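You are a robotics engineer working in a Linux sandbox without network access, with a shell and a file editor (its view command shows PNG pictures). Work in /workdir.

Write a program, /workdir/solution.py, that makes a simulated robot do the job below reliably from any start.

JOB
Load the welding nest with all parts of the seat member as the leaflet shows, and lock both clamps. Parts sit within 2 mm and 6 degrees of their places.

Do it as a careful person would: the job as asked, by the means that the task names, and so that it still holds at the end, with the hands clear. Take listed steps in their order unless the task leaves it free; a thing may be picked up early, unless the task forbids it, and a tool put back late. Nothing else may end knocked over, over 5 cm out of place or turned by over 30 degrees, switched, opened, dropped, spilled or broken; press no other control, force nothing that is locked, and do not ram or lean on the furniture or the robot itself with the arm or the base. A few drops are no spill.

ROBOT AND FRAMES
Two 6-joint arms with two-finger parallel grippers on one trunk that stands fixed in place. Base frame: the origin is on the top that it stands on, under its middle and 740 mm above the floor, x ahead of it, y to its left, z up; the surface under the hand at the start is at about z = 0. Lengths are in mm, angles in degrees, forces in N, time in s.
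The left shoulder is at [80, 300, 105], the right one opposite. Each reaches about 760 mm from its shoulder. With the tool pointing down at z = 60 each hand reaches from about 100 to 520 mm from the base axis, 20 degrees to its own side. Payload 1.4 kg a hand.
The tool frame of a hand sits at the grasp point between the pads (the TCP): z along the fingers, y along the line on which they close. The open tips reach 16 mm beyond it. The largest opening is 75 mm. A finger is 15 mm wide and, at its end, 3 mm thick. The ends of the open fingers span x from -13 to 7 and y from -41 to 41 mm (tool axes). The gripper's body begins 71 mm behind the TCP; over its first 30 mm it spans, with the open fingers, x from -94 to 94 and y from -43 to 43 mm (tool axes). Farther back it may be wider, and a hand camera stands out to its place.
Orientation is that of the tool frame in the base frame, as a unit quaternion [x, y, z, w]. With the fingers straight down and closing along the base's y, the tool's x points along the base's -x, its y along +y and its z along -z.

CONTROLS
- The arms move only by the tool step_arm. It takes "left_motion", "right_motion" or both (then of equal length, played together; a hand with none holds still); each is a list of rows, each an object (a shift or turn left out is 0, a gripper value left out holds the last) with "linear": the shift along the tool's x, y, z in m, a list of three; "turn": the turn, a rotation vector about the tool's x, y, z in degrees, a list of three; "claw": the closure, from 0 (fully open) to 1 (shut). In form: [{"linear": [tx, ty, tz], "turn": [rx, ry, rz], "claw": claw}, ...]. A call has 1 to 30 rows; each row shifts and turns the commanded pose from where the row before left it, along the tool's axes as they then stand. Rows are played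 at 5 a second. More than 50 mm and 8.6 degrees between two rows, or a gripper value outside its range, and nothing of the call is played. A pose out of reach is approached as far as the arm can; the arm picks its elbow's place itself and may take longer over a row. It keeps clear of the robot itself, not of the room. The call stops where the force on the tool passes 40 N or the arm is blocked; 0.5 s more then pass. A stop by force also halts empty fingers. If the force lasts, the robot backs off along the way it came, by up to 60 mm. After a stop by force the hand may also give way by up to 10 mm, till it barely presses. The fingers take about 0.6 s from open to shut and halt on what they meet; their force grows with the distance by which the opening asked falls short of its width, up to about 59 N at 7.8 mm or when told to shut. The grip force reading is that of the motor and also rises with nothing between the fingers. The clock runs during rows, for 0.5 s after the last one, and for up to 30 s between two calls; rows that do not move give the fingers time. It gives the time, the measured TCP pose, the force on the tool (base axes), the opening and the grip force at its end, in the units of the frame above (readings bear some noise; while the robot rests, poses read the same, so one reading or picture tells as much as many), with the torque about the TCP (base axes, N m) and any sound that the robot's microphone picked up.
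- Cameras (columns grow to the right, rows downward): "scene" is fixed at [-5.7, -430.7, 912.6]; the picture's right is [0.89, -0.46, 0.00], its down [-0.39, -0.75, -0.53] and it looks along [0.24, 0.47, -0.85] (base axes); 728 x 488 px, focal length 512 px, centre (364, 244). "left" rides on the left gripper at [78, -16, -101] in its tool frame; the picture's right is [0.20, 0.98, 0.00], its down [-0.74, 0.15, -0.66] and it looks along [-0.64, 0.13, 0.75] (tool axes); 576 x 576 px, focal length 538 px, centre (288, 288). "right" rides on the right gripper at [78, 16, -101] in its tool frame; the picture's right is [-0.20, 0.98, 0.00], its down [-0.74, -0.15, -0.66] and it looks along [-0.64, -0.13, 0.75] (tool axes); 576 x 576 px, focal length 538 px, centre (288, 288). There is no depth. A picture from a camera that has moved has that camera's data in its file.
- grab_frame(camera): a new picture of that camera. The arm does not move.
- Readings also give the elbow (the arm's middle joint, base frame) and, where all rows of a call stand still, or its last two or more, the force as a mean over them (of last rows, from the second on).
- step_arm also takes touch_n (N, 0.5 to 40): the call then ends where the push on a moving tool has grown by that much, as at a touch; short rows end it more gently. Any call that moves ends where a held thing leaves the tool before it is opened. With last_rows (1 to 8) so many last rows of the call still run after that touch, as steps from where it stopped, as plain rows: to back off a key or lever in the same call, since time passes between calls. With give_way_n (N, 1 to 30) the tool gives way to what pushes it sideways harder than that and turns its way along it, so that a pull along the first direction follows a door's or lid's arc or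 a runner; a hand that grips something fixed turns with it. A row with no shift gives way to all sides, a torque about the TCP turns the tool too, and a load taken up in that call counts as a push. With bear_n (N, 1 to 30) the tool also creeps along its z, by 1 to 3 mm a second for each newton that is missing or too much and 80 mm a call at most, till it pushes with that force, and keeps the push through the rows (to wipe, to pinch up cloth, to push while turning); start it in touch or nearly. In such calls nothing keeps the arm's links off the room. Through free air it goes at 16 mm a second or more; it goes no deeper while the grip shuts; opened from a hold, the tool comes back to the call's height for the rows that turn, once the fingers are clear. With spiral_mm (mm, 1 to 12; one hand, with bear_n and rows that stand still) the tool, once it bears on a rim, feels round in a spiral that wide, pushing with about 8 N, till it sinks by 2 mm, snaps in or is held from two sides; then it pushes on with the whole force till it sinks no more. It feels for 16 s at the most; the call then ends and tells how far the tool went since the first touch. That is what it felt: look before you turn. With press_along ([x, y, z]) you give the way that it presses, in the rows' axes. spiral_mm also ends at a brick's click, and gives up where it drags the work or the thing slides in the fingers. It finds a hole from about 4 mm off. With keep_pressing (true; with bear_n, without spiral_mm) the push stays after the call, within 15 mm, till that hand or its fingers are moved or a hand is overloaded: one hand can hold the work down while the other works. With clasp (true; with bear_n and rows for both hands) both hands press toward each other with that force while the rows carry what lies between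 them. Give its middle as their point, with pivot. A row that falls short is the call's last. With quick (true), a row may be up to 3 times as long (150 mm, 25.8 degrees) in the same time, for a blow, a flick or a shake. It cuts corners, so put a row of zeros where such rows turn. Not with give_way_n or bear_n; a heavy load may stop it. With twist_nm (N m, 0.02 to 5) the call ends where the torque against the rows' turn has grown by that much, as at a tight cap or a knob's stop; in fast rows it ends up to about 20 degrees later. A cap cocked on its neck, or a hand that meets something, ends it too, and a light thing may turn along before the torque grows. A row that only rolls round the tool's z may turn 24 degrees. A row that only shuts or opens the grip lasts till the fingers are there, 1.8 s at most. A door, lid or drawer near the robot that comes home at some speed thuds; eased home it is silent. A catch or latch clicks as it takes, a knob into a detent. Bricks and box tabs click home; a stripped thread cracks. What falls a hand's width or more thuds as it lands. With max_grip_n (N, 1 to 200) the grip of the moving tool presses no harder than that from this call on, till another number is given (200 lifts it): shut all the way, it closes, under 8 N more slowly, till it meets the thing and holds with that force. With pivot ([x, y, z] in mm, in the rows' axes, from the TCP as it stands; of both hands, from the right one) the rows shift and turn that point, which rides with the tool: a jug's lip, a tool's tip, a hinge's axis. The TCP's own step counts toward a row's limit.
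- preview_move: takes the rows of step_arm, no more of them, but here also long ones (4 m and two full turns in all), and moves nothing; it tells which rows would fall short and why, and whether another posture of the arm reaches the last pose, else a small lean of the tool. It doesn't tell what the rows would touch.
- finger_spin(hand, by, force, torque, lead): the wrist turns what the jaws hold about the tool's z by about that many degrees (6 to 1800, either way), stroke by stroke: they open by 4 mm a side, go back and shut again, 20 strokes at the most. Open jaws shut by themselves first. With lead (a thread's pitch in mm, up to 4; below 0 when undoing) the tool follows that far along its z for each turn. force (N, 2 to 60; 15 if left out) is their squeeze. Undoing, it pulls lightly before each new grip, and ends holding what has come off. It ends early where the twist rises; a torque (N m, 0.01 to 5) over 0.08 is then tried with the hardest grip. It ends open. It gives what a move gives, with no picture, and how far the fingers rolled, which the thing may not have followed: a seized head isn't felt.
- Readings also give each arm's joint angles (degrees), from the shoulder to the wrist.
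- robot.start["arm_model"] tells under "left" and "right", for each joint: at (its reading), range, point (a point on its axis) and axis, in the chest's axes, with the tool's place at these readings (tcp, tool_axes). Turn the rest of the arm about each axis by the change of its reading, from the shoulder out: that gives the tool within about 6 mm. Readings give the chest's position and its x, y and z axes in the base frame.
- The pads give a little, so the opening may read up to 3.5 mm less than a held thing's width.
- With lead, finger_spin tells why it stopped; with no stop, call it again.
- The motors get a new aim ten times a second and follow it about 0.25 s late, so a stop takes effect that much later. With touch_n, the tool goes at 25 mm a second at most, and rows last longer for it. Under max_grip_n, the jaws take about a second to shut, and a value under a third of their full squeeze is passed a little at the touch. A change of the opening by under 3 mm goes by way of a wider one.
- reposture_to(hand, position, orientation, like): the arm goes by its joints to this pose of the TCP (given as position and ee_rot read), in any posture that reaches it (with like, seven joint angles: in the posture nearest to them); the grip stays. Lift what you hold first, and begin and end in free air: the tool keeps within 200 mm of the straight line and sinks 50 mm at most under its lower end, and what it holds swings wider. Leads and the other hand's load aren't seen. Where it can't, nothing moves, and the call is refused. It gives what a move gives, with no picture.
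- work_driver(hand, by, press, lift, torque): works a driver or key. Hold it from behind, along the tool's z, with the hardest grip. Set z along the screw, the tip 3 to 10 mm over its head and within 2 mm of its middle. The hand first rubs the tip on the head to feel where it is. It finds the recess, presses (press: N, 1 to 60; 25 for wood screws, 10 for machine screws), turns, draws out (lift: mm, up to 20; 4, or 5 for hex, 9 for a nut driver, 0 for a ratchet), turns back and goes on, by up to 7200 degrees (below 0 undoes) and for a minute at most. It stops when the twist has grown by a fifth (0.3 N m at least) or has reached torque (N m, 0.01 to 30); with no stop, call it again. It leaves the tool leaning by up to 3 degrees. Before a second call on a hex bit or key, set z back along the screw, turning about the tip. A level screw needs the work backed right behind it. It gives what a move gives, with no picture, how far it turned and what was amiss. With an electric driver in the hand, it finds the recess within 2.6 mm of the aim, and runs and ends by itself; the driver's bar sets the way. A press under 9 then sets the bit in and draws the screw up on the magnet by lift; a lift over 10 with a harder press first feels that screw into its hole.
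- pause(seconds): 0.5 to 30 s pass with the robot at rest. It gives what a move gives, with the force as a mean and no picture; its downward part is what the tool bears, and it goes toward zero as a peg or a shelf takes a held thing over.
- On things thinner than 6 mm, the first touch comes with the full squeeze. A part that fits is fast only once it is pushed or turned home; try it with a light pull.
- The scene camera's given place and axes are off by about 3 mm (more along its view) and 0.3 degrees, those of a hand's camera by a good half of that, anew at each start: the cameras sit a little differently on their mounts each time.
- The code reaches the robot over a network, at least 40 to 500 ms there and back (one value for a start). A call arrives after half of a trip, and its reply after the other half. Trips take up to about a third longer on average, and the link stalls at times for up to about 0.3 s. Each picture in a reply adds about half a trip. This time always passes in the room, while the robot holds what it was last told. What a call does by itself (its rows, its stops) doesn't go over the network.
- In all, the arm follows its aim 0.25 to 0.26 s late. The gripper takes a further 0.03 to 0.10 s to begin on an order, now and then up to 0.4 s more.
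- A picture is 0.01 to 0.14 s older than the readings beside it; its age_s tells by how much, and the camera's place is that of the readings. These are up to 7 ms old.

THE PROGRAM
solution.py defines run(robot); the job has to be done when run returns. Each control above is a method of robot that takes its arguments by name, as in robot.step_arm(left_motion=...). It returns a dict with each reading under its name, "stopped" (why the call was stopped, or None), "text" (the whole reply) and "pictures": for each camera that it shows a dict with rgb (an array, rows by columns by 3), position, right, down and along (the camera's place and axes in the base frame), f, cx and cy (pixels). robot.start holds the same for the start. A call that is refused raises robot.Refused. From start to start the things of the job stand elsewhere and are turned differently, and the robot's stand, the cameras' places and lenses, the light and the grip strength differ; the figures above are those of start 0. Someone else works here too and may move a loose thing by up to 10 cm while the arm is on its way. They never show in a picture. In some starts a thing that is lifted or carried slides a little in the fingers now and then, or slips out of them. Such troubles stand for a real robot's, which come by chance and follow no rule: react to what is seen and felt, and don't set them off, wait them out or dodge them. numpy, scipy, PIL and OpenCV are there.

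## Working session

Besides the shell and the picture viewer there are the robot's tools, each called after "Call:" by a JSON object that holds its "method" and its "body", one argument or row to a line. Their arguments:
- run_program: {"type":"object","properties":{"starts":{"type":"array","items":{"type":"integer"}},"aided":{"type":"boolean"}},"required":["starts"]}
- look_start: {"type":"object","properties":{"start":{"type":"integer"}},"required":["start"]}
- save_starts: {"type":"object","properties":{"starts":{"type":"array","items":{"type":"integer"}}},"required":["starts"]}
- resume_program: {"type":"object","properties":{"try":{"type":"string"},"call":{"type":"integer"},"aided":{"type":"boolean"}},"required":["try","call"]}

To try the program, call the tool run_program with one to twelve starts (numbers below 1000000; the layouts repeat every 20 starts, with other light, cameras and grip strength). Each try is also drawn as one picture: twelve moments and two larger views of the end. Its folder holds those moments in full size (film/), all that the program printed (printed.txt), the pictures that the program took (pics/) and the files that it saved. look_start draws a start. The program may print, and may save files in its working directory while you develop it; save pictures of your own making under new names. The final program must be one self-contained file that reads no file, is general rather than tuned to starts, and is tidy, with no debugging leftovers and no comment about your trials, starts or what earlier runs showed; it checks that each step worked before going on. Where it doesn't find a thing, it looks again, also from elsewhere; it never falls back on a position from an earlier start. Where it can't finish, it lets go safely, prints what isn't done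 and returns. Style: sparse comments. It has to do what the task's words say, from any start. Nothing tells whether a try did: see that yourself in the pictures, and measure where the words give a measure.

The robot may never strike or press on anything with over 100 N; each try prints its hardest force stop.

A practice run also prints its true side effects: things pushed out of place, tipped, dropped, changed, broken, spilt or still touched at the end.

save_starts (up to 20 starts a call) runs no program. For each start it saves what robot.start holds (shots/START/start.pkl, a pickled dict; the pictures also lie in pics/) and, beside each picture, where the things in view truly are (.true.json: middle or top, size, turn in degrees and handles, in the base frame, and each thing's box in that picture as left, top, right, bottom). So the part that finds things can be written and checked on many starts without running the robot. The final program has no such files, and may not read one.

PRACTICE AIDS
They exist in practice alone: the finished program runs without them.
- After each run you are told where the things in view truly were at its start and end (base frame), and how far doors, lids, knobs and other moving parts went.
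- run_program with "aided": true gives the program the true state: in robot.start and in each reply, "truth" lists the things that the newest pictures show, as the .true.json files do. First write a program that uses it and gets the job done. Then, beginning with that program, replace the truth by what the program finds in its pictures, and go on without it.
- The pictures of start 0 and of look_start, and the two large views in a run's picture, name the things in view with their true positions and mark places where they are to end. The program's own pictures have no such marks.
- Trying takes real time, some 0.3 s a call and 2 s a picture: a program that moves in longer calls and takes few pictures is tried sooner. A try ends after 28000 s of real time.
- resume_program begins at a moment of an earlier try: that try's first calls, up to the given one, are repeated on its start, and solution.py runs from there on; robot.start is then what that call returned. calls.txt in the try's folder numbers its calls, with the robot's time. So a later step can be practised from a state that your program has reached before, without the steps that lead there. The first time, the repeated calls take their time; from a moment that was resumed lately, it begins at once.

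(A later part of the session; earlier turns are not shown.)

Call:
{"method": "run_program", "body": {
  "starts": [100,241,383,524,666,807,948,1091,1235,1376,1517,1659]
}}

```text
start 100: the program ran to its end; ended at 982 s after 589 calls; force stops 0; side effects: none; picture: runs/033_start100/film.png
truly, at the start (base frame, mm): narrow channel middle [132.0, 75.0, 9.0], turned -68.0 degrees; short stiffener middle [441.0, 422.0, 16.0], turned -177.0 degrees; flanged pressing middle [260.0, 389.0, 18.0], turned -70.0 degrees; seat bracket middle [503.0, 207.0, 15.0], turned 16.0 degrees; crush tube middle [314.0, -233.0, 16.0], turned -23.0 degrees; seat bracket middle [230.0, -145.0, 15.0], turned 81.0 degrees; yellow weld nut middle [199.0, -319.0, 5.0], turned 26.0 degrees; yellow weld nut middle [306.0, -106.0, 5.0], turned 12.0 degrees; yellow weld nut middle [506.0, 52.0, 5.0], turned -76.0 degrees; yellow weld nut middle [60.0, -113.0, 5.0], turned 172.0 degrees; red nest clamp middle [417.0, 154.0, 106.0], turned to 98.0 degrees (shut -3.0, open 98.0); orange nest clamp middle [417.0, 46.0, 106.0], turned to 98.0 degrees (shut -3.0, open 98.0); leaflet middle [696.0, 137.0, 133.0], turned -89.0 degrees
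truly, at the end (base frame, mm): flanged pressing middle [315.0, 100.0, 48.0], turned -90.0 degrees; seat bracket middle [315.0, 158.0, 82.0], turned 90.0 degrees; seat bracket middle [315.0, 42.0, 82.0], turned -90.0 degrees; yellow weld nut middle [315.0, 72.0, 74.0], turned 180.0 degrees; yellow weld nut middle [315.0, 20.0, 74.0], turned -60.0 degrees; yellow weld nut middle [315.0, 128.0, 74.0], turned -120.0 degrees; yellow weld nut middle [315.0, 180.0, 74.0], turned 59.0 degrees
truly, parts that move: red nest clamp turns from -3 (shut) to 98 (open) degrees: 98 at the start, -0.2 to 98 on the way, -0.2 at the end; orange nest clamp turns from -3 (shut) to 98 (open) degrees: 98 at the start, -0.2 to 98 on the way, -0.2 at the end
Trying again: the flanged pressing is not where it was.
The yellow weld nut has slid in the fingers.
All parts are loaded and both clamps are locked.

start 241: the program ran to its end; ended at 1088 s after 582 calls; force stops 0; side effects: none; picture: runs/033_start241/film.png
truly, at the start (base frame, mm): narrow channel middle [157.0, 126.0, 9.0], turned -106.0 degrees; short stiffener middle [487.0, 292.0, 16.0], turned 59.0 degrees; flanged pressing middle [339.0, 395.0, 18.0], turned -119.0 degrees; crush tube middle [330.0, -363.0, 16.0], turned -161.0 degrees; seat bracket middle [175.0, -139.0, 15.0], turned -16.0 degrees; crush tube middle [300.0, -158.0, 16.0], turned 85.0 degrees; seat bracket middle [184.0, -226.0, 15.0], turned 167.0 degrees; yellow weld nut middle [434.0, -174.0, 5.0], turned -119.0 degrees; yellow weld nut middle [442.0, -373.0, 5.0], turned 114.0 degrees; yellow weld nut middle [480.0, 10.0, 5.0], turned -149.0 degrees; yellow weld nut middle [471.0, -307.0, 5.0], turned -153.0 degrees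; red nest clamp middle [417.0, 104.0, 106.0], turned to 98.0 degrees (shut -3.0, open 98.0); orange nest clamp middle [417.0, -4.0, 106.0], turned to 98.0 degrees (shut -3.0, open 98.0); leaflet middle [720.0, 123.0, 133.0], turned -95.0 degrees
truly, at the end (base frame, mm): narrow channel middle [315.0, 50.0, 39.0], turned -90.0 degrees; flanged pressing middle [315.0, 50.0, 48.0], turned 90.0 degrees; seat bracket middle [315.0, -8.0, 82.0], turned -90.0 degrees; seat bracket middle [315.0, 108.0, 82.0], turned 90.0 degrees; yellow weld nut middle [315.0, -30.0, 74.0], turned -120.0 degrees; yellow weld nut middle [315.0, 130.0, 74.0], turned 119.0 degrees; yellow weld nut middle [315.0, 78.0, 74.0], turned 125.0 degrees; yellow weld nut middle [315.0, 22.0, 74.0], turned 0.0 degrees
truly, parts that move: red nest clamp turns from -3 (shut) to 98 (open) degrees: 98 at the start, -0.2 to 98 on the way, -0.2 at the end; orange nest clamp turns from -3 (shut) to 98 (open) degrees: 98 at the start, -0.2 to 98 on the way, -0.2 at the end
All parts are loaded and both clamps are locked.

start 383: the program ran to its end; ended at 1421 s after 719 calls; force stops 0; side effects: none; picture: runs/033_start383/film.png
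truly, at the start (base frame, mm): narrow channel middle [119.0, 505.0, 9.0], turned 138.0 degrees; short stiffener middle [523.0, 389.0, 16.0], turned -62.0 degrees; flanged pressing middle [426.0, 583.0, 18.0], turned -88.0 degrees; crush tube middle [202.0, 234.0, 16.0], turned 44.0 degrees; seat bracket middle [214.0, -10.0, 15.0], turned 92.0 degrees; crush tube middle [449.0, 305.0, 16.0], turned 179.0 degrees; seat bracket middle [218.0, -126.0, 15.0], turned 75.0 degrees; yellow weld nut middle [558.0, 154.0, 5.0], turned -177.0 degrees; yellow weld nut middle [406.0, 57.0, 5.0], turned -39.0 degrees; orange nest clamp middle [417.0, 246.0, 106.0], turned to 98.0 degrees (shut -3.0, open 98.0); red nest clamp middle [417.0, 354.0, 106.0], turned to 98.0 degrees (shut -3.0, open 98.0); leaflet middle [688.0, 389.0, 133.0], turned -91.0 degrees
truly, at the end (base frame, mm): narrow channel middle [315.0, 300.0, 39.0], turned -90.0 degrees; flanged pressing middle [315.0, 300.0, 48.0], turned 90.0 degrees; seat bracket middle [315.0, 242.0, 82.0], turned -90.0 degrees; seat bracket middle [315.0, 358.0, 82.0], turned 90.0 degrees; yellow weld nut middle [315.0, 272.0, 74.0], turned -120.0 degrees; yellow weld nut middle [315.0, 220.0, 74.0], turned -60.0 degrees; yellow weld nut middle [315.0, 328.0, 74.0], turned -60.0 degrees; yellow weld nut middle [315.0, 380.0, 74.0], turned 0.0 degrees; long copper arm middle [185.0, -878.0, 20.0], turned -90.0 degrees
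truly, parts that move: orange nest clamp turns from -3 (shut) to 98 (open) degrees: 98 at the start, -0.2 to 98 on the way, -0.2 at the end; red nest clamp turns from -3 (shut) to 98 (open) degrees: 98 at the start, -0.2 to 98 on the way, -0.2 at the end
Trying again: the crush tube is not where it was.
Trying again: the crush tube is not where it was.
Trying again: the crush tube is not where it was.
All parts are loaded and both clamps are locked.

start 524: the program ran to its end; ended at 2037 s after 817 calls; force stops 0; side effects: none; picture: runs/033_start524/film.png
truly, at the start (base frame, mm): narrow channel middle [101.0, 558.0, 9.0], turned -118.0 degrees; short stiffener middle [502.0, 430.0, 16.0], turned 37.0 degrees; flanged pressing middle [354.0, 659.0, 18.0], turned -96.0 degrees; crush tube middle [415.0, 109.0, 16.0], turned 109.0 degrees; seat bracket middle [332.0, 19.0, 15.0], turned -68.0 degrees; seat bracket middle [56.0, 112.0, 15.0], turned -41.0 degrees; yellow weld nut middle [166.0, 266.0, 5.0], turned -58.0 degrees; yellow weld nut middle [463.0, 261.0, 5.0], turned -64.0 degrees; yellow weld nut middle [431.0, -112.0, 5.0], turned -47.0 degrees; orange nest clamp middle [417.0, 246.0, 107.0], turned to 97.2 degrees (shut -3.0, open 98.0); red nest clamp middle [417.0, 354.0, 106.0], turned to 98.0 degrees (shut -3.0, open 98.0); leaflet middle [716.0, 309.0, 133.0], turned -90.0 degrees
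truly, at the end (base frame, mm): flanged pressing middle [315.0, 300.0, 48.0], turned -90.0 degrees; seat bracket middle [315.0, 242.0, 82.0], turned -90.0 degrees; long copper arm middle [185.0, -878.0, 20.0], turned -90.0 degrees
truly, parts that move: orange nest clamp turns from -3 (shut) to 98 (open) degrees: 97.2 at the start, 97.2 to 97.2 on the way, 97.2 at the end; red nest clamp turns from -3 (shut) to 98 (open) degrees: 98 at the start, 98 to 98 on the way, 98 at the end
Trying again: the way to the yellow weld nut is blocked.
Trying again: the yellow weld nut is not where it was.
Not finished, as the yellow weld nut is not where it was: 1 x yellow weld nut not loaded, red clamp not seen locked, orange clamp not seen locked.

start 666: the program ran to its end; ended at 1450 s after 693 calls; force stops 0; side effects: none; picture: runs/033_start666/film.png
truly, at the start (base frame, mm): narrow channel middle [168.0, 532.0, 9.0], turned -8.0 degrees; short stiffener middle [539.0, 410.0, 16.0], turned -74.0 degrees; flanged pressing middle [392.0, 519.0, 18.0], turned 66.0 degrees; crush tube middle [177.0, 242.0, 16.0], turned -97.0 degrees; seat bracket middle [220.0, -96.0, 15.0], turned -178.0 degrees; crush tube middle [444.0, 5.0, 16.0], turned 114.0 degrees; seat bracket middle [143.0, -187.0, 15.0], turned 73.0 degrees; yellow weld nut middle [216.0, 67.0, 5.0], turned -178.0 degrees; yellow weld nut middle [293.0, -184.0, 5.0], turned 2.0 degrees; yellow weld nut middle [472.0, 184.0, 5.0], turned 146.0 degrees; yellow weld nut middle [324.0, 19.0, 5.0], turned -92.0 degrees; red nest clamp middle [417.0, 254.0, 106.0], turned to 98.0 degrees (shut -3.0, open 98.0); orange nest clamp middle [417.0, 146.0, 106.0], turned to 98.0 degrees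 (shut -3.0, open 98.0)
truly, at the end (base frame, mm): narrow channel middle [315.0, 200.0, 39.0], turned -90.0 degrees; flanged pressing middle [315.0, 200.0, 48.0], turned -90.0 degrees; seat bracket middle [315.0, 142.0, 82.0], turned -90.0 degrees; seat bracket middle [315.0, 258.0, 82.0], turned 90.0 degrees; yellow weld nut middle [315.0, 172.0, 74.0], turned -180.0 degrees; yellow weld nut middle [315.0, 120.0, 74.0], turned 0.0 degrees; yellow weld nut middle [315.0, 228.0, 74.0], turned -175.0 degrees; yellow weld nut middle [315.0, 280.0, 74.0], turned -60.0 degrees
truly, parts that move: red nest clamp turns from -3 (shut) to 98 (open) degrees: 98 at the start, -0.2 to 98 on the way, -0.2 at the end; orange nest clamp turns from -3 (shut) to 98 (open) degrees: 98 at the start, -0.2 to 98 on the way, -0.2 at the end
Trying again: the crush tube is not where it was.
Trying again: the way to the yellow weld nut is blocked.
Trying again: the yellow weld nut is not where it was.
Trying again: the yellow weld nut is not where it was.
Trying again: the yellow weld nut is not where it was.
All parts are loaded and both clamps are locked.

start 807: the program ran to its end; ended at 1207 s after 668 calls; force stops 0; side effects: none; picture: runs/033_start807/film.png
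truly, at the start (base frame, mm): narrow channel middle [177.0, 18.0, 9.0], turned -88.0 degrees; short stiffener middle [455.0, 85.0, 16.0], turned -4.0 degrees; flanged pressing middle [358.0, 216.0, 18.0], turned 161.0 degrees; crush tube middle [455.0, -149.0, 16.0], turned 118.0 degrees; seat bracket middle [187.0, -199.0, 15.0], turned 69.0 degrees; crush tube middle [540.0, -225.0, 16.0], turned -79.0 degrees; seat bracket middle [354.0, -423.0, 15.0], turned -171.0 degrees; yellow weld nut middle [512.0, -383.0, 5.0], turned 39.0 degrees; yellow weld nut middle [84.0, -596.0, 5.0], turned 6.0 degrees; yellow weld nut middle [258.0, -373.0, 5.0], turned 68.0 degrees; yellow weld nut middle [212.0, -411.0, 5.0], turned -115.0 degrees; orange nest clamp middle [417.0, -254.0, 106.0], turned to 98.0 degrees (shut -3.0, open 98.0); red nest clamp middle [417.0, -146.0, 106.0], turned to 98.0 degrees (shut -3.0, open 98.0); notebook middle [730.0, 350.0, 7.0], turned -98.0 degrees; leaflet middle [700.0, -252.0, 133.0], turned -86.0 degrees
truly, at the end (base frame, mm): narrow channel middle [315.0, -200.0, 39.0], turned -90.0 degrees; flanged pressing middle [315.0, -200.0, 48.0], turned -90.0 degrees; seat bracket middle [315.0, -142.0, 82.0], turned 90.0 degrees; seat bracket middle [315.0, -258.0, 82.0], turned -90.0 degrees; yellow weld nut middle [315.0, -120.0, 74.0], turned 60.0 degrees; yellow weld nut middle [315.0, -280.0, 74.0], turned 121.0 degrees; yellow weld nut middle [315.0, -172.0, 74.0], turned -58.0 degrees; yellow weld nut middle [315.0, -228.0, 74.0], turned -60.0 degrees
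truly, parts that move: orange nest clamp turns from -3 (shut) to 98 (open) degrees: 98 at the start, -0.2 to 98 on the way, -0.2 at the end; red nest clamp turns from -3 (shut) to 98 (open) degrees: 98 at the start, -0.2 to 98 on the way, -0.2 at the end
Trying again: the fingers missed the narrow channel.
Trying again: the narrow channel is not where it was.
Trying again: the seat bracket is not where it was.
All parts are loaded and both clamps are locked.

start 948: the program ran to its end; ended at 2316 s after 927 calls; force stops 0; side effects: none; picture: runs/033_start948/film.png
truly, at the start (base frame, mm): narrow channel middle [129.0, 553.0, 9.0], turned 56.0 degrees; short stiffener middle [503.0, 535.0, 16.0], turned -96.0 degrees; flanged pressing middle [361.0, 573.0, 18.0], turned 92.0 degrees; crush tube middle [457.0, 258.0, 16.0], turned 82.0 degrees; seat bracket middle [512.0, 368.0, 15.0], turned -90.0 degrees; crush tube middle [431.0, 86.0, 16.0], turned 142.0 degrees; seat bracket middle [278.0, -141.0, 15.0], turned -29.0 degrees; yellow weld nut middle [331.0, 149.0, 5.0], turned -2.0 degrees; yellow weld nut middle [327.0, 73.0, 5.0], turned 129.0 degrees; yellow weld nut middle [495.0, 125.0, 5.0], turned -178.0 degrees; yellow weld nut middle [374.0, 24.0, 5.0], turned -175.0 degrees; red nest clamp middle [417.0, 354.0, 106.0], turned to 98.0 degrees (shut -3.0, open 98.0); orange nest clamp middle [417.0, 246.0, 107.0], turned to 97.0 degrees (shut -3.0, open 98.0)
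truly, at the end (base frame, mm): narrow channel middle [315.0, 300.0, 39.0], turned -90.0 degrees; flanged pressing middle [315.0, 300.0, 48.0], turned -90.0 degrees; seat bracket middle [315.0, 358.0, 82.0], turned 90.0 degrees; seat bracket middle [315.0, 242.0, 82.0], turned -90.0 degrees; yellow weld nut middle [315.0, 328.0, 74.0], turned -120.0 degrees; yellow weld nut middle [315.0, 220.0, 74.0], turned 0.0 degrees; yellow weld nut middle [315.0, 272.0, 74.0], turned -120.0 degrees; yellow weld nut middle [315.0, 380.0, 74.0], turned -61.0 degrees; long copper arm middle [185.0, -878.0, 20.0], turned -90.0 degrees; red nest clamp middle [369.0, 354.0, 121.0], turned to -0.2 degrees (shut -3.0, open 98.0)
truly, parts that move: red nest clamp turns from -3 (shut) to 98 (open) degrees: 98 at the start, -0.2 to 98 on the way, -0.2 at the end; orange nest clamp turns from -3 (shut) to 98 (open) degrees: 97 at the start, -0.2 to 97 on the way, -0.2 at the end
Trying again: the crush tube is not where it was.
Trying again: the crush tube is not where it was.
Trying again: the crush tube is not where it was.
Trying again: the crush tube is not where it was.
Trying again: the crush tube is not where it was.
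Trying again: the yellow weld nut is not where it was.
Trying again: the yellow weld nut is not where it was.
All parts are loaded and both clamps are locked.

start 1091: the program ran to its end; ended at 1449 s after 765 calls; force stops 0; side effects: none; picture: runs/033_start1091/film.png
truly, at the start (base frame, mm): narrow channel middle [44.0, 149.0, 9.0], turned 10.0 degrees; flanged pressing middle [246.0, 337.0, 18.0], turned -24.0 degrees; crush tube middle [439.0, -106.0, 16.0], turned -146.0 degrees; seat bracket middle [123.0, -132.0, 15.0], turned 88.0 degrees; crush tube middle [493.0, -100.0, 16.0], turned -47.0 degrees; seat bracket middle [341.0, -316.0, 15.0], turned 89.0 degrees; yellow weld nut middle [331.0, -493.0, 5.0], turned 59.0 degrees; yellow weld nut middle [469.0, -374.0, 5.0], turned 41.0 degrees; yellow weld nut middle [443.0, 37.0, 5.0], turned -74.0 degrees; yellow weld nut middle [132.0, -218.0, 5.0], turned 74.0 degrees; orange nest clamp middle [367.0, -104.0, 106.0], turned to 98.0 degrees (shut -3.0, open 98.0); red nest clamp middle [367.0, 4.0, 106.0], turned to 98.0 degrees (shut -3.0, open 98.0); notebook middle [680.0, 500.0, 7.0], turned -98.0 degrees; leaflet middle [665.0, -8.0, 133.0], turned -82.0 degrees
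truly, at the end (base frame, mm): narrow channel middle [265.0, -50.0, 39.0], turned -90.0 degrees; flanged pressing middle [265.0, -50.0, 48.0], turned -90.0 degrees; seat bracket middle [265.0, 8.0, 82.0], turned 90.0 degrees; seat bracket middle [265.0, -108.0, 82.0], turned -90.0 degrees; yellow weld nut middle [265.0, -130.0, 74.0], turned 120.0 degrees; yellow weld nut middle [265.0, -78.0, 74.0], turned -180.0 degrees; yellow weld nut middle [265.0, 30.0, 74.0], turned 120.0 degrees; yellow weld nut middle [265.0, -22.0, 74.0], turned -179.0 degrees
truly, parts that move: orange nest clamp turns from -3 (shut) to 98 (open) degrees: 98 at the start, -0.2 to 98 on the way, -0.2 at the end; red nest clamp turns from -3 (shut) to 98 (open) degrees: 98 at the start, -0.2 to 98 on the way, -0.2 at the end
Trying again: the way to the yellow weld nut is blocked.
All parts are loaded and both clamps are locked.

start 1235: the program ran to its end; ended at 1115 s after 608 calls; force stops 0; side effects: none; picture: runs/033_start1235/film.png
truly, at the start (base frame, mm): narrow channel middle [139.0, -55.0, 9.0], turned -109.0 degrees; short stiffener middle [571.0, 149.0, 16.0], turned 88.0 degrees; flanged pressing middle [289.0, 190.0, 18.0], turned -104.0 degrees; crush tube middle [193.0, -287.0, 16.0], turned -26.0 degrees; seat bracket middle [426.0, -434.0, 15.0], turned -173.0 degrees; seat bracket middle [310.0, -378.0, 15.0], turned -75.0 degrees; yellow weld nut middle [150.0, -475.0, 5.0], turned 152.0 degrees; yellow weld nut middle [389.0, 98.0, 5.0], turned 110.0 degrees; yellow weld nut middle [324.0, -297.0, 5.0], turned 172.0 degrees; orange nest clamp middle [417.0, -154.0, 106.0], turned to 98.0 degrees (shut -3.0, open 98.0);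 red nest clamp middle [417.0, -46.0, 106.0], turned to 98.0 degrees (shut -3.0, open 98.0); leaflet middle [661.0, -173.0, 133.0], turned -77.0 degrees; notebook middle [730.0, 450.0, 7.0], turned -98.0 degrees
truly, at the end (base frame, mm): narrow channel middle [315.0, -100.0, 39.0], turned -90.0 degrees; short stiffener middle [315.0, -100.0, 48.0], turned 90.0 degrees; flanged pressing middle [315.0, -100.0, 48.0], turned -90.0 degrees; seat bracket middle [315.0, -158.0, 82.0], turned -90.0 degrees; seat bracket middle [315.0, -42.0, 82.0], turned 90.0 degrees; yellow weld nut middle [315.0, -72.0, 74.0], turned 180.0 degrees; yellow weld nut middle [315.0, -128.0, 74.0], turned -60.0 degrees; yellow weld nut middle [315.0, -20.0, 74.0], turned -180.0 degrees; yellow weld nut middle [315.0, -180.0, 74.0], turned 0.0 degrees
truly, parts that move: orange nest clamp turns from -3 (shut) to 98 (open) degrees: 98 at the start, -0.2 to 98 on the way, -0.2 at the end; red nest clamp turns from -3 (shut) to 98 (open) degrees: 98 at the start, -0.2 to 98 on the way, -0.2 at the end
All parts are loaded and both clamps are locked.

start 1376: the program ran to its end; ended at 1331 s after 655 calls; force stops 0; side effects: none; picture: runs/033_start1376/film.png
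truly, at the start (base frame, mm): narrow channel middle [118.0, 64.0, 9.0], turned -93.0 degrees; short stiffener middle [538.0, 386.0, 16.0], turned 131.0 degrees; flanged pressing middle [363.0, 368.0, 18.0], turned -90.0 degrees; crush tube middle [212.0, 56.0, 16.0], turned 35.0 degrees; seat bracket middle [255.0, -105.0, 15.0], turned -9.0 degrees; crush tube middle [545.0, -249.0, 16.0], turned 40.0 degrees; seat bracket middle [177.0, -199.0, 15.0], turned -128.0 degrees; yellow weld nut middle [174.0, -41.0, 5.0], turned 110.0 degrees; yellow weld nut middle [468.0, 133.0, 5.0], turned 61.0 degrees; yellow weld nut middle [376.0, -304.0, 5.0], turned -30.0 degrees; red nest clamp middle [417.0, 154.0, 106.0], turned to 98.0 degrees (shut -3.0, open 98.0); orange nest clamp middle [417.0, 46.0, 106.0], turned to 98.0 degrees (shut -3.0, open 98.0); leaflet middle [717.0, 37.0, 133.0], turned -100.0 degrees
truly, at the end (base frame, mm): narrow channel middle [315.0, 100.0, 39.0], turned -90.0 degrees; flanged pressing middle [315.0, 100.0, 48.0], turned 90.0 degrees; seat bracket middle [315.0, 42.0, 82.0], turned -90.0 degrees; seat bracket middle [315.0, 158.0, 82.0], turned 91.0 degrees; yellow weld nut middle [315.0, 180.0, 74.0], turned 1.0 degrees; yellow weld nut middle [315.0, 20.0, 74.0], turned 120.0 degrees; yellow weld nut middle [315.0, 128.0, 74.0], turned 60.0 degrees; yellow weld nut middle [315.0, 72.0, 74.0], turned 0.0 degrees
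truly, parts that move: red nest clamp turns from -3 (shut) to 98 (open) degrees: 98 at the start, -0.2 to 98 on the way, -0.2 at the end; orange nest clamp turns from -3 (shut) to 98 (open) degrees: 98 at the start, -0.2 to 98 on the way, -0.2 at the end
All parts are loaded and both clamps are locked.

start 1517: the program ran to its end; ended at 1317 s after 631 calls; force stops 0; side effects: none; picture: runs/033_start1517/film.png
truly, at the start (base frame, mm): narrow channel middle [131.0, 478.0, 9.0], turned -179.0 degrees; short stiffener middle [506.0, 253.0, 16.0], turned -116.0 degrees; flanged pressing middle [423.0, 591.0, 18.0], turned 97.0 degrees; seat bracket middle [326.0, 16.0, 15.0], turned -167.0 degrees; crush tube middle [446.0, 224.0, 16.0], turned 95.0 degrees; seat bracket middle [123.0, -32.0, 15.0], turned -8.0 degrees; yellow weld nut middle [130.0, 178.0, 5.0], turned 52.0 degrees; yellow weld nut middle [325.0, -139.0, 5.0], turned 168.0 degrees; yellow weld nut middle [237.0, -114.0, 5.0], turned -156.0 degrees; yellow weld nut middle [228.0, 79.0, 5.0], turned -3.0 degrees; red nest clamp middle [367.0, 304.0, 106.0], turned to 98.0 degrees (shut -3.0, open 98.0); orange nest clamp middle [367.0, 196.0, 106.0], turned to 98.0 degrees (shut -3.0, open 98.0); leaflet middle [672.0, 291.0, 133.0], turned -90.0 degrees
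truly, at the end (base frame, mm): narrow channel middle [265.0, 250.0, 39.0], turned 90.0 degrees; flanged pressing middle [265.0, 250.0, 48.0], turned -90.0 degrees; seat bracket middle [265.0, 308.0, 82.0], turned 90.0 degrees; seat bracket middle [265.0, 192.0, 82.0], turned -90.0 degrees; yellow weld nut middle [265.0, 278.0, 74.0], turned -60.0 degrees; yellow weld nut middle [265.0, 330.0, 74.0], turned 0.0 degrees; yellow weld nut middle [265.0, 170.0, 74.0], turned -120.0 degrees; yellow weld nut middle [265.0, 222.0, 74.0], turned -60.0 degrees; red nest clamp middle [319.0, 304.0, 121.0], turned to -0.2 degrees (shut -3.0, open 98.0)
truly, parts that move: red nest clamp turns from -3 (shut) to 98 (open) degrees: 98 at the start, -0.2 to 98 on the way, -0.2 at the end; orange nest clamp turns from -3 (shut) to 98 (open) degrees: 98 at the start, -0.2 to 98 on the way, -0.2 at the end
Trying again: stopped in row 9 (left hand): the held thing left the tool; the commanded pose is now the measured one.
All parts are loaded and both clamps are locked.

start 1659: the program ran to its end; ended at 959 s after 542 calls; force stops 0; side effects: none; picture: runs/033_start1659/film.png
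truly, at the start (base frame, mm): narrow channel middle [218.0, 13.0, 9.0], turned -163.0 degrees; short stiffener middle [535.0, 129.0, 16.0], turned 61.0 degrees; flanged pressing middle [407.0, 118.0, 18.0], turned 91.0 degrees; crush tube middle [189.0, -401.0, 16.0], turned -70.0 degrees; seat bracket middle [143.0, -166.0, 15.0], turned -23.0 degrees; crush tube middle [354.0, -368.0, 16.0], turned 146.0 degrees; seat bracket middle [131.0, -635.0, 15.0], turned 45.0 degrees; yellow weld nut middle [316.0, -460.0, 5.0], turned 124.0 degrees; yellow weld nut middle [500.0, -414.0, 5.0], turned 154.0 degrees; yellow weld nut middle [270.0, -450.0, 5.0], turned -84.0 degrees; yellow weld nut middle [227.0, -681.0, 5.0], turned -97.0 degrees; orange nest clamp middle [417.0, -254.0, 106.0], turned to 98.0 degrees (shut -3.0, open 98.0); red nest clamp middle [417.0, -146.0, 106.0], turned to 98.0 degrees (shut -3.0, open 98.0); notebook middle [730.0, 350.0, 7.0], turned -98.0 degrees; leaflet middle [721.0, -168.0, 133.0], turned -77.0 degrees
truly, at the end (base frame, mm): narrow channel middle [315.0, -200.0, 39.0], turned -90.0 degrees; flanged pressing middle [315.0, -200.0, 48.0], turned 90.0 degrees; seat bracket middle [315.0, -142.0, 82.0], turned 90.0 degrees; seat bracket middle [315.0, -258.0, 82.0], turned -90.0 degrees; yellow weld nut middle [315.0, -228.0, 74.0], turned -180.0 degrees; yellow weld nut middle [315.0, -120.0, 74.0], turned -180.0 degrees; yellow weld nut middle [315.0, -172.0, 74.0], turned -180.0 degrees; yellow weld nut middle [315.0, -280.0, 74.0], turned 0.0 degrees
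truly, parts that move: orange nest clamp turns from -3 (shut) to 98 (open) degrees: 98 at the start, -0.2 to 98 on the way, -0.2 at the end; red nest clamp turns from -3 (shut) to 98 (open) degrees: 98 at the start, -0.2 to 98 on the way, -0.2 at the end
Trying again: the short stiffener is not where it was.
Trying again: the way to the yellow weld nut is blocked.
All parts are loaded and both clamps are locked.
```

```bash
cd /workdir; ls; ls runs | tail -15; cat runs/033_start524/printed.txt; ls runs/033_start524; ls runs/033_start524/pics | wc -l; wc -l src/*.py
```

```text
dev
pics
runs
shots
solution.py
src
start0
tmp
031_start43
031_start47
032_start16
033_start100
033_start1091
033_start1235
033_start1376
033_start1517
033_start1659
033_start241
033_start383
033_start524
033_start666
033_start807
033_start948
Trying again: the way to the yellow weld nut is blocked.
Trying again: the yellow weld nut is not where it was.
Not finished, as the yellow weld nut is not where it was: 1 x yellow weld nut not loaded, red clamp not seen locked, orange clamp not seen locked.
calls.txt
film
film.png
pics
printed.txt
solution.py
424
   176 src/a_geom.py
   167 src/b_models.py
   229 src/c_vision.py
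   219 src/d_chart.py
    69 src/e_filter.py
   271 src/f_arm.py
    99 src/g_room.py
   343 src/h_cell.py
   555 src/i_job.py
  2128 total
```

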